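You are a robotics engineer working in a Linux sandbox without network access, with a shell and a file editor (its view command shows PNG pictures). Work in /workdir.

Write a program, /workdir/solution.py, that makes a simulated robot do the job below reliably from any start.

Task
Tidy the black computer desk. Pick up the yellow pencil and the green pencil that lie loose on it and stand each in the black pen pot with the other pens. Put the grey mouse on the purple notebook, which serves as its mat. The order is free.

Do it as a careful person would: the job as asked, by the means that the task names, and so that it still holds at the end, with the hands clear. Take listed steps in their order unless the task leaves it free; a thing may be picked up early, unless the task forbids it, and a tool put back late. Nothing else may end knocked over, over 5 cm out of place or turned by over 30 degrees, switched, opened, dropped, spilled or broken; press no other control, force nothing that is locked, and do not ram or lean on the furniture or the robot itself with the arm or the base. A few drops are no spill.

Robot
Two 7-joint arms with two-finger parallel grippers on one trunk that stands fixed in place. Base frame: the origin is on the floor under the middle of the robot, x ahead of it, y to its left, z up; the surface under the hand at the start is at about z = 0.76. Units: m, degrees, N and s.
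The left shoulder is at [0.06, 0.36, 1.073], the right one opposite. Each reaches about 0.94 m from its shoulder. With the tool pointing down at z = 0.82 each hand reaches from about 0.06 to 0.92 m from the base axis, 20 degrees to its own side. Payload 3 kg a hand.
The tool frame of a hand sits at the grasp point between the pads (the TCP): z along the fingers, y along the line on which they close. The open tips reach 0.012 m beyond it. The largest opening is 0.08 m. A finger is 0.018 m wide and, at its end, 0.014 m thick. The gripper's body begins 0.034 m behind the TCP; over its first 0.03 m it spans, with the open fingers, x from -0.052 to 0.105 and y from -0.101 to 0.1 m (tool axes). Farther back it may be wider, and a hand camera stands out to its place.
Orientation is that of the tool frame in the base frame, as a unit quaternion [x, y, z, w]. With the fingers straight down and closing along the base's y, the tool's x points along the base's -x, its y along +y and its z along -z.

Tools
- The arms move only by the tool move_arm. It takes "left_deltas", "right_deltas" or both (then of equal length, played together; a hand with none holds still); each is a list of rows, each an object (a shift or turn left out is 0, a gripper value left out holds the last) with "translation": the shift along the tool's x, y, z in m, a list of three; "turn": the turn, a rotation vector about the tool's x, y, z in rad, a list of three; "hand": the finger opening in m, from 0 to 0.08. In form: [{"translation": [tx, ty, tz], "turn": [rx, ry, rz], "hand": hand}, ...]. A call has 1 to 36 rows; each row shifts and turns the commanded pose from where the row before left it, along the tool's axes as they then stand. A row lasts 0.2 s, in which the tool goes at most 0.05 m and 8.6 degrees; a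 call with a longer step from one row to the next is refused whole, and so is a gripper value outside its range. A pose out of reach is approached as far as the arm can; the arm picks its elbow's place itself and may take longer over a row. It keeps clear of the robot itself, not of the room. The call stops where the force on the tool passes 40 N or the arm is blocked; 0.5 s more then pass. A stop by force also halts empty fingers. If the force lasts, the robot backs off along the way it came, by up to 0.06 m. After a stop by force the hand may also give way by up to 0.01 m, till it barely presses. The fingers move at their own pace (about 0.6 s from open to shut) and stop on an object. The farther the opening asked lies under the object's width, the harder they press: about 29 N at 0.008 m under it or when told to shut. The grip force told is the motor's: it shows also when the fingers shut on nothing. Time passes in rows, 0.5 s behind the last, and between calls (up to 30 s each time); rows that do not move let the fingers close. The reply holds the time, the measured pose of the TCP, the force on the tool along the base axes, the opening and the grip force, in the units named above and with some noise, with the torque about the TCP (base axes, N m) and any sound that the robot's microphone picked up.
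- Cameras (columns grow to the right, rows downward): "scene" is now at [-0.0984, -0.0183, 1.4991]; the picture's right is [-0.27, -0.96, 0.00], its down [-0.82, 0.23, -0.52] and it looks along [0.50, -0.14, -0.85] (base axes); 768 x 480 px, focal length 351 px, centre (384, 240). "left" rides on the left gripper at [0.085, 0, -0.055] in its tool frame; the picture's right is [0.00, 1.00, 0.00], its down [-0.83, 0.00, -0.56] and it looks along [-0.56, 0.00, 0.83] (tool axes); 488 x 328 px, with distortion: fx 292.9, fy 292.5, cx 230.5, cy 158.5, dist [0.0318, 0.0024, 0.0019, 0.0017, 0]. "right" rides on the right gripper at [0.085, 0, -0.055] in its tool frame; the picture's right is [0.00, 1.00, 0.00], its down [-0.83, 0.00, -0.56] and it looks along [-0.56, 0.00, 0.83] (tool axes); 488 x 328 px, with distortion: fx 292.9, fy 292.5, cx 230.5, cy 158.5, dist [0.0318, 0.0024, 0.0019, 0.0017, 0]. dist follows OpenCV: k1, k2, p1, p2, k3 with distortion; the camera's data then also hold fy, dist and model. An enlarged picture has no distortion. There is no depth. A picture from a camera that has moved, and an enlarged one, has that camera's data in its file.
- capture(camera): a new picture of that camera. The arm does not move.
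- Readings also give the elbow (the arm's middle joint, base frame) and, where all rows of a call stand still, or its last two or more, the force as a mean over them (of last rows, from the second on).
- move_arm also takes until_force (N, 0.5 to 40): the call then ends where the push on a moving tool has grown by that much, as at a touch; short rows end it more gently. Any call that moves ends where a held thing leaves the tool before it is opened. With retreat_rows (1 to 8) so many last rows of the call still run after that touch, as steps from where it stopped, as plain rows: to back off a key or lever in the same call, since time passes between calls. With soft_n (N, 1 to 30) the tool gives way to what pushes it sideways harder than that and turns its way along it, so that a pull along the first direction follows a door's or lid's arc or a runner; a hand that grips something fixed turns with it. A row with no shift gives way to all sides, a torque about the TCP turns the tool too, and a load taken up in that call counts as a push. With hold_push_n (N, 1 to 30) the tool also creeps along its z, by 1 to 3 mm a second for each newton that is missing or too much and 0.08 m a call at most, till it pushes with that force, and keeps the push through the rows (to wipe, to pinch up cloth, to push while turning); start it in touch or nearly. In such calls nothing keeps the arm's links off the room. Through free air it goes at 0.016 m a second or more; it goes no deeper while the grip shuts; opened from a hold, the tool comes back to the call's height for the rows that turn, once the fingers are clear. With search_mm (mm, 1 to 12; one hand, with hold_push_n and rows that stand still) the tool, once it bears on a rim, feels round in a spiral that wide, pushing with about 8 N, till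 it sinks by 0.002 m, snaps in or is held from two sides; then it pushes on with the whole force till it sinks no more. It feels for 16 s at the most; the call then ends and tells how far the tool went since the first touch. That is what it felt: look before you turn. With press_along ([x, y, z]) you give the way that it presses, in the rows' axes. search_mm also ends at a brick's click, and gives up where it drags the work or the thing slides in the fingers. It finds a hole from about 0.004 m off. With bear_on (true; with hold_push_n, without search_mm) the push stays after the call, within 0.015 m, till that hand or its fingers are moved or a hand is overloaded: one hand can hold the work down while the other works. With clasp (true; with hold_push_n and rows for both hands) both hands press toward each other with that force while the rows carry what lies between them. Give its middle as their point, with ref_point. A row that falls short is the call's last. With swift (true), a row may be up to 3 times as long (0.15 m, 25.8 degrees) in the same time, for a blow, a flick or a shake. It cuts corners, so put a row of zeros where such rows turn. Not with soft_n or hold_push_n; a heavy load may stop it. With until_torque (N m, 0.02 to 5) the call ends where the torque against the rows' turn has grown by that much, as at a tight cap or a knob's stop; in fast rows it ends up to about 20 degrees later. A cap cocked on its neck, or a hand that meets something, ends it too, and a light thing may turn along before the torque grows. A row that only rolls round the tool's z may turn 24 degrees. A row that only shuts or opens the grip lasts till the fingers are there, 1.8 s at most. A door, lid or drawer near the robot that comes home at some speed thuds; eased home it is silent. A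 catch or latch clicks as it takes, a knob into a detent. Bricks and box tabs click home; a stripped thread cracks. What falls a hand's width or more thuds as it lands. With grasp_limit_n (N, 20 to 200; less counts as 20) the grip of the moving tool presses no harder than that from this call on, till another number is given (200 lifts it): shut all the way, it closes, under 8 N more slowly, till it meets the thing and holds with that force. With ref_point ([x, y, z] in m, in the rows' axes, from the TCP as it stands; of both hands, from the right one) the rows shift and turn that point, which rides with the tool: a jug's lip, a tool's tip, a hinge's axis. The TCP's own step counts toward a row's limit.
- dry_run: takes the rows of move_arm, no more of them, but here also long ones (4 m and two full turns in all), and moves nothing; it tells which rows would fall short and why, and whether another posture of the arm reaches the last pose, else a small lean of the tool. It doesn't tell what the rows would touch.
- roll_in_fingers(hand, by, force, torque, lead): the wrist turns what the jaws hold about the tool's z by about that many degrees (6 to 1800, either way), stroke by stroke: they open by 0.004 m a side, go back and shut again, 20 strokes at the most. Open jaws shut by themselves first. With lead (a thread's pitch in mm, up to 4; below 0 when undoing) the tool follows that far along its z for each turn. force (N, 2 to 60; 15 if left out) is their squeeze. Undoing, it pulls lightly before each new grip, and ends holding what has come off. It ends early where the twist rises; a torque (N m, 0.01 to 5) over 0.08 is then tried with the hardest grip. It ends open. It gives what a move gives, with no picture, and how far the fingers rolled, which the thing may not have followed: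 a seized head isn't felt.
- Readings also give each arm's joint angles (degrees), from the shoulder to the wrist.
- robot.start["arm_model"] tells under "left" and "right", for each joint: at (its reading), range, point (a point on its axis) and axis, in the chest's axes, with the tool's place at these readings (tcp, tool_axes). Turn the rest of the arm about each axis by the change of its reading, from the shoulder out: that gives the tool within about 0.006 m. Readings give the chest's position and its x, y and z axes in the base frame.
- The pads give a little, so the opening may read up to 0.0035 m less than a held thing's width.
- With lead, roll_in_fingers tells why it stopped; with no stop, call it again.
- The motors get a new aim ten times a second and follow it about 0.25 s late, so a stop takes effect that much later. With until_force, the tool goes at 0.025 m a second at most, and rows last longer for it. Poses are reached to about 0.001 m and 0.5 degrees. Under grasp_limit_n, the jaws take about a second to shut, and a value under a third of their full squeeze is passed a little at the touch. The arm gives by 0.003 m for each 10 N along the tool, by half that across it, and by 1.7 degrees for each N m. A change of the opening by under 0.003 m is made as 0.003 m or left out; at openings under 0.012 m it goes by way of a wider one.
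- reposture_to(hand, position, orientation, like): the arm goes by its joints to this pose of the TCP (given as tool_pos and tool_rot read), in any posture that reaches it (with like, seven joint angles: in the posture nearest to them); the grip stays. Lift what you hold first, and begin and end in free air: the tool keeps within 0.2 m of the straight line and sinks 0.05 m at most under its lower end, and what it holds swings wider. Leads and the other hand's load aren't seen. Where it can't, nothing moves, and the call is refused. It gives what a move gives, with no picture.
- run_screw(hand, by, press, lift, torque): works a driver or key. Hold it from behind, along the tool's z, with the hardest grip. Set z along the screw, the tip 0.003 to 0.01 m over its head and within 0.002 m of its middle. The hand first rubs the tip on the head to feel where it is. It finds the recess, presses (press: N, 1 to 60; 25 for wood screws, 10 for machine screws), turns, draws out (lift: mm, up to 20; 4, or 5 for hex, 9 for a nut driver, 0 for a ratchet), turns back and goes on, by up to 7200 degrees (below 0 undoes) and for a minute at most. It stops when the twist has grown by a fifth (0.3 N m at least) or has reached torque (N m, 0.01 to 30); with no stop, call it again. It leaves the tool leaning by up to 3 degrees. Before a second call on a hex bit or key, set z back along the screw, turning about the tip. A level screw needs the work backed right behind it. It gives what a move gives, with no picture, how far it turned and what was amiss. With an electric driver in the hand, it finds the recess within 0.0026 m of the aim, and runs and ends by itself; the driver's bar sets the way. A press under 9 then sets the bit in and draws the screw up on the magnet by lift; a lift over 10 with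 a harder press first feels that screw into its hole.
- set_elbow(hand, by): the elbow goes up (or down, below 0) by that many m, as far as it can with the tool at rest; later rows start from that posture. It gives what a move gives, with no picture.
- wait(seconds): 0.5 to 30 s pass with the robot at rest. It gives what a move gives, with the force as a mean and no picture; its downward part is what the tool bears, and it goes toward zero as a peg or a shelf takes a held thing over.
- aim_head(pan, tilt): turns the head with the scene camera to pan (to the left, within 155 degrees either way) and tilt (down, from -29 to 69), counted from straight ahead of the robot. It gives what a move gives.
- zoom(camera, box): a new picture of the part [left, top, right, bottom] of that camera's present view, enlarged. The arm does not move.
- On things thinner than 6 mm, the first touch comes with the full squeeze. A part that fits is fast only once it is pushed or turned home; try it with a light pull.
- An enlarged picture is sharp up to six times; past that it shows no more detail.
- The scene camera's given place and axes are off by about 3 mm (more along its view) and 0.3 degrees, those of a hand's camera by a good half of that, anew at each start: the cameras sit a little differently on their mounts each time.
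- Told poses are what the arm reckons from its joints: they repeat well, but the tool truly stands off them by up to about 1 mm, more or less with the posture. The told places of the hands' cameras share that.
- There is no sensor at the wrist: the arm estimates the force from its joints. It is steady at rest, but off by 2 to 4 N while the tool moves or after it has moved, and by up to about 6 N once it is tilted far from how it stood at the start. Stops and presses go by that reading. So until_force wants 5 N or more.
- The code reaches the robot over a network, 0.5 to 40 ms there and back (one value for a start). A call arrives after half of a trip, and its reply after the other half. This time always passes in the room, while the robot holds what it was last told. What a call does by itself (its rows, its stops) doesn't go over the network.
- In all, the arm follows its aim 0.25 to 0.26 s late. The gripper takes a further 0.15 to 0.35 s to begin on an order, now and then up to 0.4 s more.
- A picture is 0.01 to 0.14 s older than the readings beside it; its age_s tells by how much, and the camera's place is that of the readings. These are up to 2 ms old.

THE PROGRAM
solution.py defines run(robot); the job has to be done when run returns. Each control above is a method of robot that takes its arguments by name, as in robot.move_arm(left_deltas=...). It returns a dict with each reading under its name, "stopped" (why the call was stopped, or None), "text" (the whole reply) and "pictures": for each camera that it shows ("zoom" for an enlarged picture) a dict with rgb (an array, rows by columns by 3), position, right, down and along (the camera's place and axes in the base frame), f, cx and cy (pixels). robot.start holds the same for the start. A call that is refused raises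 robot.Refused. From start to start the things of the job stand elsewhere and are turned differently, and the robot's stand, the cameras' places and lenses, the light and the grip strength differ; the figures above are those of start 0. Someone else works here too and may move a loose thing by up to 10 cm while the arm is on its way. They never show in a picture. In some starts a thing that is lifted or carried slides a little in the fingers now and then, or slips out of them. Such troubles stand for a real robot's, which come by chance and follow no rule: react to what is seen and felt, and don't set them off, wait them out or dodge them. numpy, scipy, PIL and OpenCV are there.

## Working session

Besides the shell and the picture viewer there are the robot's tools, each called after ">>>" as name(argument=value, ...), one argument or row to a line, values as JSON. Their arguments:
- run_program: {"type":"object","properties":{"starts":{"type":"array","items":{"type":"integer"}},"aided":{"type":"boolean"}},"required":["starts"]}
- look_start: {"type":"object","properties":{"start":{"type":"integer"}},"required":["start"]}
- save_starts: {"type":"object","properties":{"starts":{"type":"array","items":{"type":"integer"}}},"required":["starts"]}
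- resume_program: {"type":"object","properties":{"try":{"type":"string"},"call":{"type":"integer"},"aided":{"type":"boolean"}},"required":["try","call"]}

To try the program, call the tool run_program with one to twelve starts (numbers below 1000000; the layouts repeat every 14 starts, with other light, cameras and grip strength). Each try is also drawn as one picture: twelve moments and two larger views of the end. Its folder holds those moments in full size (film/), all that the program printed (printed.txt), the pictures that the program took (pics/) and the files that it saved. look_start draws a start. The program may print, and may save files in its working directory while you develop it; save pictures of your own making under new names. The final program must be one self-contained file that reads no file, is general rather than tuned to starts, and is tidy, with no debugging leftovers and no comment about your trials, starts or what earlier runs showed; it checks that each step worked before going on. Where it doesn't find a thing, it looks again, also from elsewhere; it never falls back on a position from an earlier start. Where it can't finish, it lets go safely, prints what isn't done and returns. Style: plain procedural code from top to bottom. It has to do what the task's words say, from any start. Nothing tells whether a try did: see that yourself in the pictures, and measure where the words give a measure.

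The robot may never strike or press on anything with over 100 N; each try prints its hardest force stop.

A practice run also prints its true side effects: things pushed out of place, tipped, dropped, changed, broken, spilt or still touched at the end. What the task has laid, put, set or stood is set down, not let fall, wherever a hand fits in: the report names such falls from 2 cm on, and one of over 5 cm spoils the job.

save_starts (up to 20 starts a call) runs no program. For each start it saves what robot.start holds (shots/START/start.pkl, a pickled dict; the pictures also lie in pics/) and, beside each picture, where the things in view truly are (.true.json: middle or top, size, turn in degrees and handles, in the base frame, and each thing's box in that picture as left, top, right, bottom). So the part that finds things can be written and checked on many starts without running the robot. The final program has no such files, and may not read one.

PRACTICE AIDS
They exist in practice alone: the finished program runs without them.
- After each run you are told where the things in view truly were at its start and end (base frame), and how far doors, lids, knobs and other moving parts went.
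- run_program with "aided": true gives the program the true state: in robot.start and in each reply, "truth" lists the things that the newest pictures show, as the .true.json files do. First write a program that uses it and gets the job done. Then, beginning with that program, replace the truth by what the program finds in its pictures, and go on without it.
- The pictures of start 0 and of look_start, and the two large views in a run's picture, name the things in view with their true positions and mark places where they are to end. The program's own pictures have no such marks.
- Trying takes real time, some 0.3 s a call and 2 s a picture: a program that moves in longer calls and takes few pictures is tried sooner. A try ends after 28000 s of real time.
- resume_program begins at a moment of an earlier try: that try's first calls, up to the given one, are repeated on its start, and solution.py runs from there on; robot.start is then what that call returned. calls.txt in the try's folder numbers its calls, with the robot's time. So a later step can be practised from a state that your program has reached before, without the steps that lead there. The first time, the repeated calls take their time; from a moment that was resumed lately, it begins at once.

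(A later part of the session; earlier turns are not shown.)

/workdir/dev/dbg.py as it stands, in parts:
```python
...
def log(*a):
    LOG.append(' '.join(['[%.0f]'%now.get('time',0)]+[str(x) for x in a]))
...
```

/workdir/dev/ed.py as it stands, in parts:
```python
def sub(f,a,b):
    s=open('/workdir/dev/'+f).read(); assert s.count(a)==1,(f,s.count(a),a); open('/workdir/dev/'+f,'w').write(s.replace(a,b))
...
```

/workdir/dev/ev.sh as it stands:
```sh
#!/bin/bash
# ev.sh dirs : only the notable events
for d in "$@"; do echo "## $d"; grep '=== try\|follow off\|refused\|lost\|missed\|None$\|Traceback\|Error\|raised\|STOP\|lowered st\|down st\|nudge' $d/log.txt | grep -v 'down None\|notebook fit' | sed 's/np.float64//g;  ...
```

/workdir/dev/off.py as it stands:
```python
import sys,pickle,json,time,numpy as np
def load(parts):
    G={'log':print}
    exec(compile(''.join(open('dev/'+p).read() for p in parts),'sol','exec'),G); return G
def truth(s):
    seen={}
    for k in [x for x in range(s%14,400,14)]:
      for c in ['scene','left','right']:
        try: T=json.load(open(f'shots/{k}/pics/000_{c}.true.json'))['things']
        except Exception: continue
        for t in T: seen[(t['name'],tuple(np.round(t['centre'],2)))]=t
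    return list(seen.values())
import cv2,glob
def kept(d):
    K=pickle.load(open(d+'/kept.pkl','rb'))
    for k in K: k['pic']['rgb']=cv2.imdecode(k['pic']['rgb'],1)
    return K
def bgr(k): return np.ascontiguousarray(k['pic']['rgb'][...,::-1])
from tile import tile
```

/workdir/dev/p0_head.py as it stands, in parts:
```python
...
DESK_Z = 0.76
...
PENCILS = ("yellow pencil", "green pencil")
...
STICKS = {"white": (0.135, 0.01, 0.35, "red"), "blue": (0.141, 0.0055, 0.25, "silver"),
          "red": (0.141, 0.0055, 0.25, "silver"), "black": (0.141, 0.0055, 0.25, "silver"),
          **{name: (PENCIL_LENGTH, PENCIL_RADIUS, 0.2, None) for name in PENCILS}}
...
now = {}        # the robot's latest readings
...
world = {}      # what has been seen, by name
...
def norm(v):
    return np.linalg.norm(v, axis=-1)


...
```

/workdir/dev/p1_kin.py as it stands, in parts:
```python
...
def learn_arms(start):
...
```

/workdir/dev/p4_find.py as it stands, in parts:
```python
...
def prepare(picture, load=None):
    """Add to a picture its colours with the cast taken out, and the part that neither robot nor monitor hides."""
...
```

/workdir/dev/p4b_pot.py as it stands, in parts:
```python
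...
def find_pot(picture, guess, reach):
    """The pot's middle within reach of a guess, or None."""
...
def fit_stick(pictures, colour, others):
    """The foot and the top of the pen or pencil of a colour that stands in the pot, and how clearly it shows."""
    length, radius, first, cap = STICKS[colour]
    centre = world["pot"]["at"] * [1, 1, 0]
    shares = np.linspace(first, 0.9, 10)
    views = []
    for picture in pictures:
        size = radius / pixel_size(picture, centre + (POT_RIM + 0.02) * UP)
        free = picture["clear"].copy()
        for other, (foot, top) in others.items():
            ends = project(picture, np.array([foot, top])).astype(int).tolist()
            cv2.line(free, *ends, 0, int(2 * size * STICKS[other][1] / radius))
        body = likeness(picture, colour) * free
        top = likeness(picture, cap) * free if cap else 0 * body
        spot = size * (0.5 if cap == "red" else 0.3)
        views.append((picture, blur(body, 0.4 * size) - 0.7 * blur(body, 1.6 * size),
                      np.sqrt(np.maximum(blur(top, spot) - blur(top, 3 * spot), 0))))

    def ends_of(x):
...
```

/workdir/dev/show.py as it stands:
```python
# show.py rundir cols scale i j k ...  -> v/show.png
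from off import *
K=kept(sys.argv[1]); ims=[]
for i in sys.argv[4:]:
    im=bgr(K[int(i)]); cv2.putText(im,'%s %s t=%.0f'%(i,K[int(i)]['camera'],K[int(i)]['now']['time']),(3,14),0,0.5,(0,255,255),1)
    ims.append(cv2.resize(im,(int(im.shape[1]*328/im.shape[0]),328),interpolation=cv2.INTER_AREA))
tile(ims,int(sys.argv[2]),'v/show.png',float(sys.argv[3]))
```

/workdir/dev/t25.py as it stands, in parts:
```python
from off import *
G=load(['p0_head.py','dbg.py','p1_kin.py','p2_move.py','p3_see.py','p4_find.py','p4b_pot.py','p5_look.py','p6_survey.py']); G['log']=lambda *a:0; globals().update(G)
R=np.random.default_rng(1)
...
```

>>> run_program(
  starts=[42,43,44,45,47,48,49,50,51,52,53,54],
  aided=true,
)

```text
start 42: the program ran to its end; ended at 371 s after 280 calls; force stops 0; side effects: none; picture: runs/028_start42/film.png
truly, at the start (base frame, m): pencil middle [0.339, 0.008, 0.764], turned 87.0 degrees; pen pot middle [0.559, -0.318, 0.809], turned 8.0 degrees; pencil middle [0.575, 0.171, 0.764], turned -78.0 degrees; computer mouse middle [0.406, -0.498, 0.779], turned -103.0 degrees; notebook middle [0.747, 0.091, 0.766], turned -97.0 degrees; pen middle [0.542, -0.296, 0.835], turned -48.0 degrees; pen middle [0.549, -0.327, 0.824], turned -22.0 degrees; marker pen middle [0.545, -0.313, 0.832], turned -114.0 degrees; pen middle [0.558, -0.298, 0.83], turned -41.0 degrees; keyboard middle [0.43, -0.056, 0.773], turned -90.0 degrees
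truly, at the end (base frame, m): pencil middle [0.538, -0.319, 0.839], turned 12.0 degrees; pen pot middle [0.559, -0.318, 0.809], turned 8.0 degrees; pencil middle [0.554, -0.29, 0.846], turned -58.0 degrees; computer mouse middle [0.746, 0.09, 0.792], turned 124.0 degrees; notebook middle [0.747, 0.091, 0.766], turned -97.0 degrees
All done.

start 43: the program ran to its end; ended at 463 s after 349 calls; force stops 0; side effects: none; picture: runs/028_start43/film.png
truly, at the start (base frame, m): pencil middle [0.325, -0.084, 0.764], turned -90.0 degrees; pen pot middle [0.56, -0.094, 0.809], turned 180.0 degrees; pencil middle [0.365, 0.263, 0.764], turned 177.0 degrees; computer mouse middle [0.555, -0.41, 0.779], turned 115.0 degrees; notebook middle [0.699, 0.194, 0.766], turned -68.0 degrees; pen middle [0.573, -0.119, 0.835], turned 116.0 degrees; pen middle [0.532, -0.093, 0.835], turned 2.0 degrees; marker pen middle [0.577, -0.096, 0.831], turned -73.0 degrees; pen middle [0.545, -0.07, 0.835], turned -60.0 degrees; keyboard middle [0.43, -0.034, 0.773], turned -90.0 degrees
truly, at the end (base frame, m): pencil middle [0.564, -0.109, 0.835], turned 95.0 degrees; pen pot middle [0.56, -0.094, 0.809], turned 180.0 degrees; pencil middle [0.552, -0.075, 0.837], turned -21.0 degrees; computer mouse middle [0.7, 0.192, 0.792], turned 91.0 degrees; notebook middle [0.699, 0.194, 0.766], turned -68.0 degrees
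All done.

start 44: the program ran to its end; ended at 364 s after 266 calls; force stops 0; side effects: none; picture: runs/028_start44/film.png
truly, at the start (base frame, m): pencil middle [0.275, -0.127, 0.764], turned -90.0 degrees; pen pot middle [0.529, -0.043, 0.809], turned -17.0 degrees; pencil middle [0.35, 0.273, 0.764], turned 67.0 degrees; computer mouse middle [0.367, -0.388, 0.779], turned -12.0 degrees; notebook middle [0.618, 0.228, 0.766], turned -130.0 degrees; pen middle [0.537, -0.071, 0.835], turned 103.0 degrees; pen middle [0.556, -0.052, 0.835], turned 165.0 degrees; marker pen middle [0.514, -0.036, 0.831], turned 90.0 degrees; pen middle [0.523, -0.016, 0.835], turned -81.0 degrees; keyboard middle [0.38, -0.077, 0.773], turned -90.0 degrees
truly, at the end (base frame, m): pencil middle [0.52, -0.057, 0.835], turned 41.0 degrees; pen pot middle [0.529, -0.043, 0.809], turned -17.0 degrees; pencil middle [0.506, -0.04, 0.839], turned -60.0 degrees; computer mouse middle [0.617, 0.225, 0.792], turned 69.0 degrees; notebook middle [0.618, 0.228, 0.766], turned -130.0 degrees
All done.

start 45: the program ran to its end; ended at 278 s after 202 calls; force stops 0; side effects: none; picture: runs/028_start45/film.png
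truly, at the start (base frame, m): pencil middle [0.372, 0.056, 0.764], turned 83.0 degrees; pen pot middle [0.61, -0.074, 0.809], turned 76.0 degrees; pencil middle [0.544, 0.39, 0.764], turned 5.0 degrees; computer mouse middle [0.458, -0.315, 0.779], turned -163.0 degrees; notebook middle [0.783, 0.289, 0.766], turned -124.0 degrees; pen middle [0.601, -0.076, 0.823], turned 61.0 degrees; pen middle [0.61, -0.083, 0.823], turned 150.0 degrees; pen middle [0.608, -0.063, 0.823], turned -16.0 degrees; marker pen middle [0.627, -0.079, 0.83], turned -155.0 degrees; keyboard middle [0.48, 0.073, 0.773], turned -90.0 degrees
truly, at the end (base frame, m): pencil middle [0.579, -0.067, 0.849], turned 134.0 degrees; pen pot middle [0.61, -0.074, 0.809], turned 76.0 degrees; pencil middle [0.603, -0.049, 0.843], turned 146.0 degrees; computer mouse middle [0.782, 0.287, 0.792], turned -125.0 degrees; notebook middle [0.783, 0.289, 0.766], turned -124.0 degrees
All done.

start 47: the program ran to its end; ended at 437 s after 332 calls; force stops 0; side effects: none; picture: runs/028_start47/film.png
truly, at the start (base frame, m): pencil middle [0.344, -0.479, 0.764], turned 55.0 degrees; pen pot middle [0.462, -0.684, 0.809], turned 135.0 degrees; pencil middle [0.68, -0.416, 0.764], turned -29.0 degrees; notebook middle [0.698, -0.689, 0.766], turned 34.0 degrees; pen middle [0.443, -0.663, 0.835], turned -43.0 degrees; pen middle [0.468, -0.656, 0.835], turned -105.0 degrees; keyboard middle [0.412, -0.549, 0.773], turned -135.0 degrees; pen middle [0.454, -0.711, 0.835], turned 71.0 degrees; marker pen middle [0.472, -0.697, 0.831], turned -118.0 degrees
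truly, at the end (base frame, m): pencil middle [0.432, -0.692, 0.848], turned -176.0 degrees; pen pot middle [0.462, -0.684, 0.809], turned 135.0 degrees; pencil middle [0.448, -0.658, 0.848], turned -54.0 degrees; computer mouse middle [0.69, -0.674, 0.792], turned 176.0 degrees; notebook middle [0.698, -0.689, 0.766], turned 34.0 degrees
Not done: the green pencil is not in the pot.

start 48: the program ran to its end; ended at 381 s after 283 calls; force stops 0; side effects: none; picture: runs/028_start48/film.png
truly, at the start (base frame, m): pencil middle [0.325, -0.132, 0.764], turned -90.0 degrees; pen pot middle [0.559, -0.228, 0.809], turned 76.0 degrees; pencil middle [0.509, 0.214, 0.764], turned -137.0 degrees; computer mouse middle [0.561, -0.432, 0.779], turned -150.0 degrees; notebook middle [0.756, 0.2, 0.766], turned -46.0 degrees; pen middle [0.532, -0.235, 0.835], turned 12.0 degrees; marker pen middle [0.553, -0.244, 0.831], turned -177.0 degrees; pen middle [0.586, -0.219, 0.835], turned -164.0 degrees; pen middle [0.567, -0.201, 0.835], turned -102.0 degrees; keyboard middle [0.43, -0.082, 0.773], turned -90.0 degrees
truly, at the end (base frame, m): pencil middle [0.542, -0.228, 0.835], turned 20.0 degrees; pen pot middle [0.559, -0.228, 0.809], turned 76.0 degrees; pencil middle [0.538, -0.22, 0.839], turned 13.0 degrees; computer mouse middle [0.757, 0.197, 0.792], turned -46.0 degrees; notebook middle [0.756, 0.2, 0.766], turned -46.0 degrees
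All done.

start 49: the program ran to its end; ended at 304 s after 236 calls; force stops 1, the hardest at 40 N; side effects: none; picture: runs/028_start49/film.png
truly, at the start (base frame, m): pencil middle [0.325, -0.178, 0.764], turned -90.0 degrees; pen pot middle [0.56, -0.188, 0.809], turned -180.0 degrees; pencil middle [0.329, 0.134, 0.764], turned -80.0 degrees; computer mouse middle [0.58, -0.488, 0.779], turned 180.0 degrees; notebook middle [0.65, 0.071, 0.766], turned -100.0 degrees; pen middle [0.545, -0.164, 0.835], turned -61.0 degrees; pen middle [0.532, -0.187, 0.835], turned 1.0 degrees; pen middle [0.573, -0.213, 0.835], turned 116.0 degrees; marker pen middle [0.576, -0.19, 0.831], turned -74.0 degrees; keyboard middle [0.43, -0.128, 0.773], turned -90.0 degrees
truly, at the end (base frame, m): pencil middle [0.541, -0.213, 0.849], turned 38.0 degrees; pen pot middle [0.56, -0.188, 0.809], turned -180.0 degrees; pencil middle [0.568, -0.174, 0.835], turned -135.0 degrees; computer mouse middle [0.649, 0.069, 0.792], turned 60.0 degrees; notebook middle [0.65, 0.071, 0.766], turned -100.0 degrees
All done.

start 50: the program ran to its end; ended at 322 s after 247 calls; force stops 0; side effects: none; picture: runs/028_start50/film.png
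truly, at the start (base frame, m): pencil middle [0.32, -0.101, 0.764], turned -96.0 degrees; pen pot middle [0.56, -0.186, 0.809], turned -180.0 degrees; pencil middle [0.525, 0.209, 0.764], turned 77.0 degrees; computer mouse middle [0.409, -0.475, 0.779], turned 35.0 degrees; notebook middle [0.691, 0.176, 0.766], turned -164.0 degrees; pen middle [0.573, -0.211, 0.835], turned 116.0 degrees; pen middle [0.532, -0.185, 0.835], turned 1.0 degrees; marker pen middle [0.576, -0.188, 0.831], turned -74.0 degrees; pen middle [0.545, -0.162, 0.835], turned -61.0 degrees; keyboard middle [0.43, -0.126, 0.773], turned -90.0 degrees
truly, at the end (base frame, m): pencil middle [0.544, -0.213, 0.849], turned 41.0 degrees; pen pot middle [0.56, -0.186, 0.809], turned -180.0 degrees; pencil middle [0.536, -0.168, 0.849], turned -38.0 degrees; computer mouse middle [0.688, 0.173, 0.792], turned -104.0 degrees; notebook middle [0.691, 0.176, 0.766], turned -164.0 degrees
All done.

start 51: the program ran to its end; ended at 307 s after 238 calls; force stops 0; side effects: none; picture: runs/028_start51/film.png
truly, at the start (base frame, m): pencil middle [0.361, -0.263, 0.764], turned 90.0 degrees; pen pot middle [0.61, -0.152, 0.809], turned -180.0 degrees; pencil middle [0.641, 0.272, 0.764], turned 163.0 degrees; computer mouse middle [0.61, -0.445, 0.779], turned 133.0 degrees; notebook middle [0.698, 0.042, 0.766], turned 106.0 degrees; pen middle [0.595, -0.128, 0.835], turned -61.0 degrees; pen middle [0.582, -0.151, 0.835], turned 1.0 degrees; marker pen middle [0.626, -0.154, 0.831], turned -74.0 degrees; pen middle [0.623, -0.177, 0.835], turned 116.0 degrees; keyboard middle [0.48, -0.092, 0.773], turned -90.0 degrees
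truly, at the end (base frame, m): pencil middle [0.594, -0.18, 0.849], turned 61.0 degrees; pen pot middle [0.61, -0.152, 0.809], turned -180.0 degrees; pencil middle [0.609, -0.12, 0.849], turned -60.0 degrees; computer mouse middle [0.677, 0.042, 0.792], turned 47.0 degrees; notebook middle [0.698, 0.042, 0.766], turned 106.0 degrees
All done.

start 52: the program ran to its end; ended at 519 s after 364 calls; force stops 0; side effects: none; picture: runs/028_start52/film.png
truly, at the start (base frame, m): pencil middle [0.375, -0.2, 0.764], turned -90.0 degrees; pen pot middle [0.609, -0.28, 0.809], turned -16.0 degrees; pencil middle [0.538, 0.197, 0.764], turned 23.0 degrees; computer mouse middle [0.634, -0.479, 0.779], turned 116.0 degrees; notebook middle [0.812, 0.098, 0.766], turned 90.0 degrees; pen middle [0.617, -0.307, 0.835], turned 104.0 degrees; pen middle [0.636, -0.288, 0.835], turned 166.0 degrees; pen middle [0.603, -0.253, 0.835], turned -80.0 degrees; marker pen middle [0.594, -0.273, 0.831], turned 91.0 degrees; keyboard middle [0.48, -0.15, 0.773], turned -90.0 degrees
truly, at the end (base frame, m): pencil middle [0.596, -0.289, 0.835], turned 37.0 degrees; pen pot middle [0.609, -0.28, 0.809], turned -16.0 degrees; pencil middle [0.597, -0.307, 0.848], turned 75.0 degrees; computer mouse middle [0.788, 0.102, 0.792], turned -69.0 degrees; notebook middle [0.812, 0.098, 0.766], turned 90.0 degrees
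All done.

start 53: the program ran to its end; ended at 354 s after 280 calls; force stops 0; side effects: none; picture: runs/028_start53/film.png
truly, at the start (base frame, m): pencil middle [0.325, -0.207, 0.764], turned -90.0 degrees; pen pot middle [0.594, -0.078, 0.809], turned -143.0 degrees; pencil middle [0.539, 0.155, 0.764], turned -91.0 degrees; computer mouse middle [0.589, -0.462, 0.779], turned 88.0 degrees; notebook middle [0.68, 0.195, 0.766], turned -26.0 degrees; pen middle [0.571, -0.094, 0.835], turned 39.0 degrees; pen middle [0.62, -0.09, 0.835], turned 153.0 degrees; pen middle [0.567, -0.068, 0.835], turned -23.0 degrees; marker pen middle [0.608, -0.07, 0.831], turned -36.0 degrees; keyboard middle [0.43, -0.157, 0.773], turned -90.0 degrees
truly, at the end (base frame, m): pencil middle [0.589, -0.047, 0.849], turned -100.0 degrees; pen pot middle [0.594, -0.078, 0.809], turned -143.0 degrees; pencil middle [0.564, -0.075, 0.849], turned -22.0 degrees; computer mouse middle [0.682, 0.192, 0.792], turned 95.0 degrees; notebook middle [0.68, 0.195, 0.766], turned -26.0 degrees
All done.

start 54: the program ran to its end; ended at 393 s after 304 calls; force stops 0; side effects: none; picture: runs/028_start54/film.png
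truly, at the start (base frame, m): pencil middle [0.373, -0.062, 0.764], turned -82.0 degrees; pen pot middle [0.663, -0.102, 0.809], turned 160.0 degrees; pencil middle [0.47, 0.237, 0.764], turned 180.0 degrees; computer mouse middle [0.43, -0.532, 0.779], turned 170.0 degrees; notebook middle [0.75, 0.162, 0.766], turned 95.0 degrees; pen middle [0.667, -0.13, 0.835], turned 96.0 degrees; pen middle [0.637, -0.092, 0.835], turned -18.0 degrees; marker pen middle [0.678, -0.11, 0.831], turned -94.0 degrees; pen middle [0.657, -0.074, 0.835], turned -80.0 degrees; keyboard middle [0.48, -0.023, 0.773], turned -90.0 degrees
truly, at the end (base frame, m): pencil middle [0.65, -0.111, 0.835], turned 42.0 degrees; pen pot middle [0.663, -0.102, 0.809], turned 160.0 degrees; pencil middle [0.647, -0.078, 0.847], turned -51.0 degrees; computer mouse middle [0.749, 0.165, 0.792], turned -106.0 degrees; notebook middle [0.75, 0.162, 0.766], turned 95.0 degrees
All done.
```

```bash
cd /workdir; dev/ev.sh runs/028_*
```

```text
## runs/028_start42
 [7] seen yellow None [7] seen green None
[7] === try yellow [52] seen yellow None [66] held None
[135] === try green
[230] === try mouse
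## runs/028_start43
 [8] seen green None
[8] === try yellow [50] STOP call stopped in row 5 (right hand): the held thing left the tool; the commanded pose is now the meas [50] missed yellow 0.0
[52] === try yellow [71] seen yellow None [79] raised [0 0]
[162] === try green [218] STOP call l held thing left the tool; the commanded pose is now the measured one [array([0.458, 0.243, 0 [218] follow off [ 27. 13. -10. 147. 14. 30. -2.] [ 22.6 12.6 -6.3 146.7 12.2 30.4 -1.1] l held thing
[235] === try green
[326] === try mouse [402] STOP call r held thing left the tool; the commanded pose is now the measured one [array([0.386, 0.409, 1 [402] follow off [ 59. 74. -36. 46. 29. 62. 54.] [ 59.3 74.3 -37.7 45.8 30.2 63. 53.4] r held thing
[402] === try mouse
## runs/028_start44
 [8] seen green None
[8] === try yellow
[111] === try green
[213] === try mouse x2 [289] STOP call r held thing left the tool; the commanded pose is now the measured one [array([0.386, 0.409, 1 [289] follow off [-16. 7. -1. 157. 44. 55. 16.] [-17.7 7. 0.9 156.9 43.8 55. 16.2] r held thing
[289] === try mouse
## runs/028_start45
 [7] seen green None
[7] === try yellow
[99] === try green
[203] === try mouse
## runs/028_start47
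 [8] seen keyboard None [8] seen yellow None [8] seen green None
[13] === try yellow
[112] === try green x2 [208] seen green None x6
[230] === try mouse [246] seen mouse None x6
[331] === try green [341] seen green None x7
[360] === try green [368] seen green None x7
[386] === try green [394] seen green None x7
[411] === try green [420] seen green None
## runs/028_start48
 [7] seen green None
[7] === try yellow
[122] === try green
[234] === try mouse
## runs/028_start49
 [6] seen green None
[6] === try yellow
[119] === try green
[215] === try mouse
## runs/028_start50
 [7] seen green None
[7] === try yellow
[119] === try green
[233] === try mouse
## runs/028_start51
 [7] seen green None
[7] === try yellow [38] seen yellow None
[118] === try green
[207] === try mouse
## runs/028_start52
 [7] seen green None
[7] === try yellow [35] seen yellow None [50] nudge 42 -0.06 [90] refused [ 95. -38. -82. 163. -107. 51. -31.] it found no way there; nothing moved
[154] === try green [183] STOP call stopped in row 5 (right hand): the held thing left the tool; the commanded pose is now the mea [183] missed green 0.0
[186] === try green [273] held None
[317] === try mouse [376] STOP call r held thing left the tool; the commanded pose is now the measured one [array([0.386, 0.41 , 1 [376] follow off [-50. 33. 33. 135. -21. 4. -31.] [-51. 32.7 33.1 134.6 -23.3 4.3 -29.3] r held thing [383] lost mouse [ 0.567 -0.437 0.823]
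[383] === try mouse
## runs/028_start53
 [6] seen green None
[6] === try yellow
[147] === try green
[249] === try mouse
## runs/028_start54
 [8] seen green None
[8] === try yellow [48] seen yellow None
[139] === try green
[253] === try mouse
```

```bash
cd /workdir; grep -v "path\|pic " runs/028_start47/log.txt | sed -n '/=== try green/,$p' | cut -c1-140 | sed -n 1,62p; grep -n "touch\|lowered\|down " runs/028_start49/log.txt | cut -c1-200
```

```text
[112] === try green pencil
[116] arms green pencil [(5.7, 'right')]
[121] seen green pencil [ 0.681 -0.418  0.764] 0 err [ 1 -2  0] yaw 0 tilt 0
[121] lies 0.134 0.0409
[127] seen green pencil [ 0.68  -0.418  0.764] 0 err [ 0 -2  0] yaw 0 tilt 0
[127] grasp 0 0 0.68 0.68 0.68
[131] touch 6 None [-0.1  0.1  0.6] [-0.6, -1.5, 2.9]
[132] shut 0.0068 23.2
[134] inhand green pencil true [69.5 -1.1 22. ] model [71.1  0.  21.9] w 0.0068 tilt 0 z [0.779, 0.787]
[134] held [[0.0, 0.0, -0.0], [0.0, -1.0, 1.0]]
[160] insert {'line': 0.0026, 'close': 0.0067, 'gap': 0.0365} lean 4.8 cost 6.39 4.02
[160] inhand green pencil true [70.8  0.  21.7] model [71.1  0.  21.9] w 0.0068 tilt 93 z [0.955, 1.128]
[160] held [[6.0, -0.0, 1.0], [6.0, 0.0, 0.0]]
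[160] pot check 0.69 0.69 [ 3. -3.  0.] clear 1.0
[169] lowered None [3.1, -1.5, 2.0]
[172] touch 6 None [-0.8  0.8 -0.7] [2.2, -2.1, 1.5]
[172] inhand green pencil true [70.3  0.4 22.4] model [71.1  0.  21.9] w 0.0068 tilt 93 z [0.764, 0.936]
[172] pot check 0.01 0.15 [-9. 93.  0.] clear 0.0
[188] ring [ 0.4604 -0.6858  0.76  ] 0.71 0.29
[191] ring [ 0.4624 -0.6858  0.76  ] 0.65 0.31
[195] ring [ 0.4634 -0.6858  0.76  ] 0.8 0.26
[200] ring [ 0.4624 -0.6858  0.76  ] 0.71 0.28
[200] seen white [ 0.469 -0.694  0.831] 0.86 err [-3  3  0] yaw 9 tilt 90
[200] seen blue [ 0.442 -0.665  0.834] 0.7 err [ 0 -2 -1] yaw -168 tilt 97
[200] seen red [ 0.47  -0.659  0.834] 0.62 err [ 2 -3  0] yaw -179 tilt 83
[200] seen black [ 0.453 -0.705  0.833] 0.52 err [-1  6 -2] yaw -164 tilt 91
[200] seen yellow pencil [ 0.431 -0.694  0.849] 0.36 err [-1 -2  1] yaw -9 tilt 102
[200] seen green pencil [ 0.453 -0.664  0.845] 0.08 err [ 5 -6 -3] yaw 178 tilt 100
[200] seen pot [ 0.462 -0.686  0.76 ] 0 err [ 0 -2] yaw -135 tilt 0
[200] mount right [ 0.2  0.1 -0.5]
[200] === try green pencil
[205] arms green pencil []
[208] seen green pencil None
[210] seen green pencil None
[212] seen green pencil [ 0.    -0.766  0.768] 0 err [-432  -74  -80] yaw -139 tilt 102
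[222] seen green pencil None
[225] seen green pencil None
[228] seen green pencil None
[230] seen green pencil None
[230] === try mouse
[233] mouse plan [(100, 'left', np.float64(6.4)), (np.float64(3.8), 'right', np.float64(1.7))] 6.4 right
[242] notebook fit 0.82 None
[242] seen notebook [ 0.7   -0.689  0.76 ] 0.82 err [2 0] yaw 0 tilt 0
[246] seen mouse None
[248] seen mouse None
[251] seen mouse None
[256] seen mouse None
[259] seen mouse None
[262] seen mouse None
[267] seen mouse [ 0.173 -0.742  0.76 ] 1.16 err [ 0 -2] yaw -1 tilt 0
[270] seen mouse [ 0.175 -0.741  0.76 ] 1.16 err [ 2 -1] yaw -1 tilt 0
[276] mouse there 0.61
[280] down [-0.  0.  0.]
[281] shut 0.0629 23.5
[314] notebook fit 0.29 0.25
[314] inhand mouse true [-12.3   1.    3.6] model [-3.7 -0.3 -1.3] w 0.0629 tilt 1 z [0.803, 0.841]
[314] seen notebook [ 0.7   -0.689  0.76 ] 0.82 err [2 0] yaw 0 tilt 0
[318] touch 6 stopped in row 11 (right hand): the forc [-0.1 -0.2  2.5] [0.0, -1.5, 0.9]
[331] seen mouse [ 0.69  -0.677  0.773] 1.15 err [ 0 -3] yaw 1 tilt 0
[331] notebook fit 0.72 None
[331] seen notebook [ 0.7   -0.689  0.76 ] 0.72 err [2 0] yaw 0 tilt 0
[331] === try green pencil
47:[47] touch 6 stopped in row 13 (right hand): the forc [ 0.4 -0.2  1.1] [-0.7, 1.9, 0.9]
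63:[85] lowered None [0.1, -0.4, 2.1]
64:[88] touch 6 stopped in row 11 (right hand): the forc [-0.5 -0.6  1.6] [-0.6, 2.4, 1.5]
99:[143] touch 6 None [-0.2 -0.2  0.6] [0.6, 0.3, 2.9]
115:[178] lowered None [0.8, 1.9, 3.7]
116:[181] touch 6 stopped in row 11 (right hand): the forc [-0.3  1.3  2.3] [0.9, 1.6, 4.3]
153:[254] down [ 0. -0.  0.]
161:[289] touch 6 stopped in row 11 (right hand): the forc [-0.4  0.   2.8] [1.4, 2.1, 4.9]
```

```bash
cd /workdir; grep -n "pic " runs/028_start47/log.txt | awk -F'[][]' '$2>=7 && $2<=270' | awk '{print $1,$3,$4}' | tr '\n' ';' | sed 's/[0-9]*:\[/[/g'; echo; grep -n "seen mouse\|desk" runs/028_start47/log.txt | head -5; sed -n 36,47p runs/028_start49/log.txt | cut -c1-150; grep -c . runs/028_start49/calls.txt; grep -i "stop\|force" runs/028_start49/calls.txt | head
```

```text
[8] 1 scene;[8] 2 scene;[8] 3 scene;[13] 4 right;[20] 5 right;[25] 6 right;[27] 7 right;[30] 8 right;[36] 9 right;[40] 10 right;[47] 11 right;[47] 12 right;[47] 13 right;[72] 14 right;[72] 15 right;[72] 16 right;[77] 17 right;[77] 18 right;[77] 19 right;[77] 20 scene;[88] 21 scene;[100] 22 right;[104] 23 right;[106] 24 right;[112] 25 right;[121] 26 right;[127] 27 right;[134] 28 right;[134] 29 right;[134] 30 right;[160] 31 right;[160] 32 right;[160] 33 right;[160] 34 scene;[172] 35 scene;[188] 36 right;[191] 37 right;[195] 38 right;[200] 39 right;[208] 40 right;[210] 41 right;[212] 42 right;[222] 43 right;[225] 44 right;[228] 45 right;[230] 46 right;[242] 47 right;[246] 48 right;[248] 49 right;[251] 50 right;[256] 51 right;[259] 52 right;[262] 53 right;[267] 54 right;[270] 55 right;
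2:[3] desk [ 0.447 -0.86  -0.797] 0.56
6:[8] desk [ 0.448 -0.86  -0.775] 0.52
10:[8] seen mouse [ 0.876 -0.581  0.76 ] 0.66 
186:[246] seen mouse None
189:[248] seen mouse None
[31] seen green pencil [ 0.528 -0.193  0.851] 0.0 err [203 -15  87] yaw -148 tilt 0
[31] seen pot [ 0.56  -0.186  0.76 ] 0 err [0 2] yaw -180 tilt 0
[31] mount right [0.4 2.7 0. ]
[34] path right [(np.float64(1.6), 0, 2)]
[38] pic 8 right 
[38] seen yellow pencil [ 0.325 -0.177  0.764] 0 err [0 1 0] yaw 0 tilt 0
[38] lies 0.1365 0.0351
[38] path right [(np.float64(1.5), 0, 1)]
[43] pic 9 right 
[43] seen yellow pencil [ 0.325 -0.176  0.764] 0 err [0 2 0] yaw 0 tilt 0
[43] grasp 0 0 0.47 0.47 0.47
[47] touch 6 stopped in row 13 (right hand): the forc [ 0.4 -0.2  1.1] [-0.7, 1.9, 0.9]
236
```

```bash
cd /workdir; python3 dev/show.py runs/028_start47 3 1 1 36 37 38 39 42
```

```text
(no output)
```

View /workdir/v/show.png

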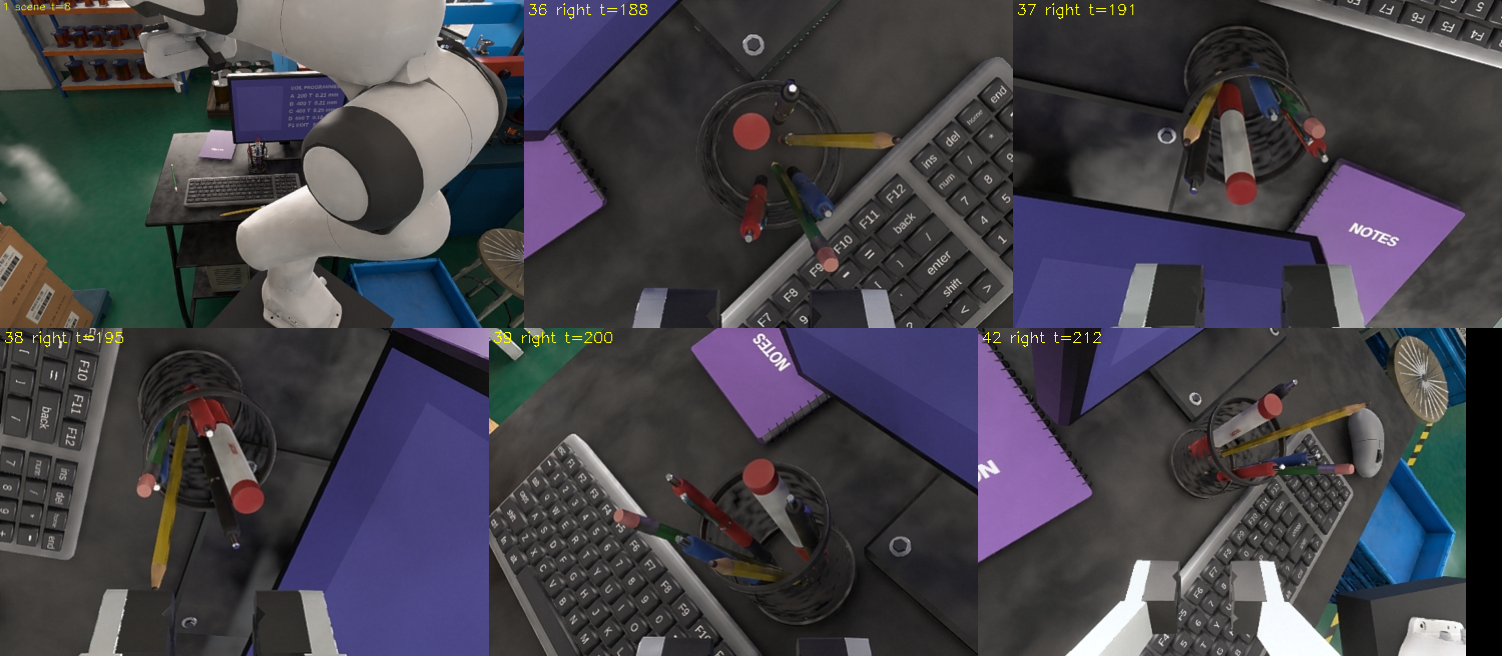

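```bash
cd /workdir; grep -h "seen mouse \[" runs/02[3-8]_*/log.txt | sed 's/.*\] \([0-9.]*\) *\(err.*\)\?$/\1/' | sort -n | uniq -c | head -12 | tr '\n' ';'; echo; cat > dev/t32.py <<'E'
# pencil-in-pot scores over all pot studies
from off import *
import re
G=load(['p0_head.py','dbg.py','p1_kin.py','p2_move.py','p3_see.py','p4_find.py','p4b_pot.py','p5_look.py','p6_survey.py']); G['log']=lambda *a:0; globals().update(G)
R=[]
for d in sorted(sum([glob.glob('runs/'+a+'*') for a in sys.argv[1:]],[])):
    K=kept(d); s=int(d.split('start')[1]); learn_arms(pickle.load(open(f'shots/{s%14}/start.pkl','rb')))
    L=open(d+'/log.txt').read().split('\n'); idx=[]
    for j,l in enumerate(L):
        m=re.match(r'\[\d+\] pic (\d+) (left|right)',l)
        if m and ' ring ' in L[j+1]: idx.append(int(m[1]))
        if 'seen white' in l:
            use=idx[-4:]; idx=[]; P=[]
            T=K[use[-1]]['truth']; pot=[t for t in T if t['name']=='pen pot'][0]; c=np.r_[pot['centre'][:2],DESK_Z]
            inside=[t for t in T if t['name']=='pencil' and norm((t['centre']-c)[:2])<0.045 and t['centre'][2]>0.82]
            if not inside and len(R)%3: R.append(None); continue
            for i in use:
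                now.update(K[i]['now']); world.clear(); world.update(K[i]['world']); p=prepare(dict(K[i]['pic'])); o=find_pot(p,c,0.02)
                if o is not None: P.append(dict(p,position=p['position']+c-o))
            world['pot']={'at':c}; S={}; o=[]
            for col in STICKS:
                e,v=fit_stick(P,col,S)
                if v>0.1: S[col]=e
                if col in PENCILS: o.append('%s %.2f %s'%(col[0],v,'e%.0f'%(1000*min(norm(e.mean(0)-t['centre']) for t in inside)) if inside and v>0.05 else ''))
            R.append(1); print(d[5:],use[0],len(inside),' '.join(o),flush=True)
E
(python3 dev/t32.py 028_start4 > v/o1.txt 2>&1 &  python3 dev/t32.py 028_start5 026 027 > v/o2.txt 2>&1; wait); cat v/o1.txt v/o2.txt > v/pot_before.txt
cd dev; python3 - <<'E'
from ed import *
sub('p4b_pot.py',"""        for other, (foot, top) in others.items():
""","""        for other, (foot, top) in others.items() if cap else ():
""")
E
cd ..; (python3 dev/t32.py 028_start4 > v/o1.txt 2>&1 &  python3 dev/t32.py 028_start5 026 027 > v/o2.txt 2>&1; wait); cat v/o1.txt v/o2.txt | cut -d' ' -f4- | paste v/pot_before.txt -
```

```text
      1 0.61;      1 0.66;      1 0.73;      1 0.76;      1 0.93;      1 0.96;      2 0.97;      1 0.98;      3 0.99;      1 1.0;      2 1.03;      2 1.04;
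028_start42 4 0 y 0.00  g 0.00 	y 0.00  g 0.00 
028_start42 20 1 y 0.17 e10 g 0.00 	y 0.34 e2 g 0.00 
028_start42 37 2 y 0.30 e2 g 0.28 e2	y 0.34 e2 g 0.35 e2
028_start43 4 0 y 0.00  g 0.00 	y 0.00  g 0.00 
028_start43 23 1 y 0.41 e2 g 0.00 	y 0.46 e1 g 0.00 
028_start43 27 1 y 0.33 e19 g 0.00 	y 0.44 e2 g 0.00 
028_start43 36 1 y 0.41 e1 g 0.00 	y 0.45 e1 g 0.00 
028_start43 53 2 y 0.23 e21 g 0.28 e7	y 0.35 e2 g 0.38 e3
028_start44 18 1 y 0.30 e2 g 0.00 	y 0.42 e1 g 0.00 
028_start44 35 2 y 0.30 e2 g 0.25 e3	y 0.42 e1 g 0.38 e2
028_start45 18 1 y 0.30 e3 g 0.00 	y 0.49 e2 g 0.00 
028_start45 22 1 y 0.28 e4 g 0.00 	y 0.45 e2 g 0.00 
028_start45 39 2 y 0.30 e3 g 0.28 e2	y 0.47 e4 g 0.38 e3
028_start47 5 0 y 0.00  g 0.00 	y 0.00  g 0.00 
028_start47 22 1 y 0.48 e1 g 0.00 	y 0.56 e2 g 0.00 
028_start47 36 2 y 0.35 e2 g 0.09 e6	y 0.53 e1 g 0.19 e3
028_start48 4 0 y 0.00  g 0.00 	y 0.00  g 0.00 
028_start48 18 1 y 0.30 e2 g 0.00 	y 0.45 e1 g 0.00 
028_start48 22 1 y 0.33 e2 g 0.00 	y 0.52 e3 g 0.00 
028_start48 36 2 y 0.37 e3 g 0.29 e1	y 0.53 e3 g 0.41 e2
028_start49 18 1 y 0.37 e3 g 0.00 	y 0.44 e2 g 0.00 
028_start49 32 2 y 0.37 e3 g 0.37 e4	y 0.45 e3 g 0.47 e3
026_start32 4 0 y 0.00  g 0.00 	y 0.00  g 0.00 
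026_start32 37 1 y 0.03  g 0.21 e2	y 0.04  g 0.32 e1
026_start32 58 1 y 0.02  g 0.18 e17	y 0.02  g 0.31 e1
026_start32 69 1 y 0.03  g 0.20 e19	y 0.03  g 0.25 e1
026_start32 74 1 y 0.02  g 0.21 e15	y 0.03  g 0.32 e1
027_start46 23 1 y 0.34 e2 g 0.00 	y 0.45 e2 g 0.00 
027_start46 27 1 y 0.33 e2 g 0.00 	y 0.47 e2 g 0.00 
027_start46 41 2 y 0.34 e2 g 0.23 e5	y 0.48 e2 g 0.24 e3
028_start50 18 1 y 0.37 e4 g 0.00 	y 0.44 e2 g 0.00 
028_start50 22 1 y 0.38 e3 g 0.00 	y 0.47 e2 g 0.00 
028_start50 36 2 y 0.36 e4 g 0.15 e21	y 0.46 e2 g 0.29 e3
028_start51 4 0 y 0.00  g 0.00 	y 0.00  g 0.00 
028_start51 20 1 y 0.36 e2 g 0.00 	y 0.44 e2 g 0.00 
028_start51 37 2 y 0.36 e2 g 0.35 e1	y 0.46 e3 g 0.37 e1
028_start52 4 0 y 0.00  g 0.00 	y 0.00  g 0.00 
028_start52 23 1 y 0.29 e9 g 0.00 	y 0.45 e1 g 0.00 
028_start52 45 2 y 0.29 e2 g 0.22 e4	y 0.43 e2 g 0.37 e2
028_start53 4 0 y 0.00  g 0.00 	y 0.00  g 0.00 
028_start53 18 1 y 0.39 e3 g 0.00 	y 0.42 e3 g 0.00 
028_start53 32 2 y 0.39 e4 g 0.12 e4	y 0.40 e3 g 0.31 e2
028_start54 4 0 y 0.00  g 0.00 	y 0.00  g 0.00 
028_start54 20 1 y 0.24 e5 g 0.00 	y 0.46 e2 g 0.00 
028_start54 24 1 y 0.28 e4 g 0.00 	y 0.35 e3 g 0.00 
028_start54 38 2 y 0.30 e2 g 0.19 e2	y 0.42 e2 g 0.30 e3
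```

```bash
cd /workdir; grep "seen mouse \[.*\] 0\.[678]" runs/02[3-8]_*/log.txt | cut -c1-130; sed -n '/^\[3[678][0-9]\]/p' runs/028_start52/log.txt | cut -c1-160 | head -12; cat dev/t23.py | head -50
```

```text
runs/023_start19/log.txt:[294] seen mouse [ 0.171 -0.726  0.76 ] 0.61 err [-2 14] yaw -9 tilt 0
runs/023_start19/log.txt:[361] seen mouse [ 0.16  -0.738  0.76 ] 0.73 err [-2 15] yaw -5 tilt 0
runs/023_start19/log.txt:[652] seen mouse [ 0.684 -0.418  0.76 ] 0.76 err [-3  3] yaw -7 tilt 0
runs/028_start47/log.txt:[8] seen mouse [ 0.876 -0.581  0.76 ] 0.66 
[361] pic 51 right 
[361] mouse there 0.66
[364] down [-0.  0.  0.]
[366] shut 0.0625 29.1
[367] path right [(np.float64(7.7), 0, 20), (np.float64(7.5), 1, 20), (np.float64(7.5), 2, 20), (np.float64(7.6), 3, 20), (np.float64(8.0), 4, 20), (np.float64(
[376] STOP call stopped (right hand): the held thing left the tool; the commanded pose is now the measured one [array([0.386, 0.41 , 1.263]), array([ 0.602, -0.
[376] follow off [-50.  33.  33. 135. -21.   4. -31.] [-51.   32.7  33.1 134.6 -23.3   4.3 -29.3] stopped (right hand): the held thing left the tool; the comman
[376] path right [(np.float64(7.3), 0, 20), (np.float64(7.0), 1, 20), (np.float64(7.2), 2, 20), (np.float64(7.7), 3, 20), (np.float64(8.1), 4, 20)]
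[383] lost mouse [ 0.567 -0.437  0.823]
[383] === try mouse
[383] path right [(np.float64(0.4), 0, 2)]
[387] mouse plan [(100, 'left', np.float64(4.7)), (np.float64(5.4), 'right', np.float64(4.7))] 4.7 left
# mouse finder / close check over kept pictures with truth
from off import *
G=load(['p0_head.py','dbg.py','p1_kin.py','p2_move.py','p3_see.py','p4_find.py','p4b_pot.py','p5_look.py','p6_survey.py']); G['log']=lambda *a:0; globals().update(G)
R=np.random.default_rng(1); POS=[];NEG=[];ERR=[]
for d in sorted(glob.glob('runs/014_*')+glob.glob('runs/02[1-9]_*')):
    try: K=kept(d)
    except Exception: continue
    s=int(d.split('start')[1]); learn_arms(pickle.load(open(f'shots/{s%14}/start.pkl','rb')))
    L=open(d+'/log.txt').read().split('\n'); used=[int(a.split()[2]) for a,b in zip(L,L[1:]) if ' pic ' in a and ('seen mouse' in b or 'mouse there' in b)]
    for i in used[:14]:
        k=K[i]; T=[t for t in k['truth'] or [] if t['name']=='computer mouse' and t['tilt']<5]
        if not T: continue
        t=T[0]; now.update(k['now']); world.clear(); world.update(k['world']); p=prepare(dict(k['pic']))
        m={'at':np.r_[t['centre'][:2],t['foot_top_z'][0]],'yaw':np.radians(t['yaw']+90)}; dist=norm(p['position']-m['at'])
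        if dist<0.2:
            world['mouse']={'at':m['at']+np.r_[R.normal(0,0.002,2),0],'yaw':m['yaw']+R.normal(0,0.03)}; mouse_still_there(p); POS.append((round(DBGV['m'],2),d[5:],i))
            for _ in range(4):
                r=R.uniform(0.02,0.08); world['mouse']={'at':m['at']+r*heading(R.uniform(0,7)),'yaw':m['yaw']}; mouse_still_there(p); NEG.append((round(DBGV['m'],2),round(r,3),d[5:],i))
        elif 'far' in sys.argv and in_view(p,out_of(m,mouse_shell())).all():
            f=find_mouse(p)
            if not f: print('miss',d,i,round(dist,2)); continue
            e=into(m,f['at'])[:2]*1000; y=(np.degrees(f['yaw']-m['yaw'])+180)%360-180; ERR.append((*e,y,f['score']))
            if norm(e)>5 or abs(y)>4: print('off',d,i,round(dist,2),e.round(),round(y))
print(len(POS),[(float(a),b,c) for a,b,c in sorted(POS)[:8]],np.median([p[0] for p in POS])); print([(float(a),b,c,d) for a,b,c,d in sorted(NEG)[-8:]],np.median([p[0] for p in NEG]))
if ERR: print(len(ERR),np.median(ERR,0).round(2),np.std(ERR,0).round(2),np.min(ERR,0)[3])
```

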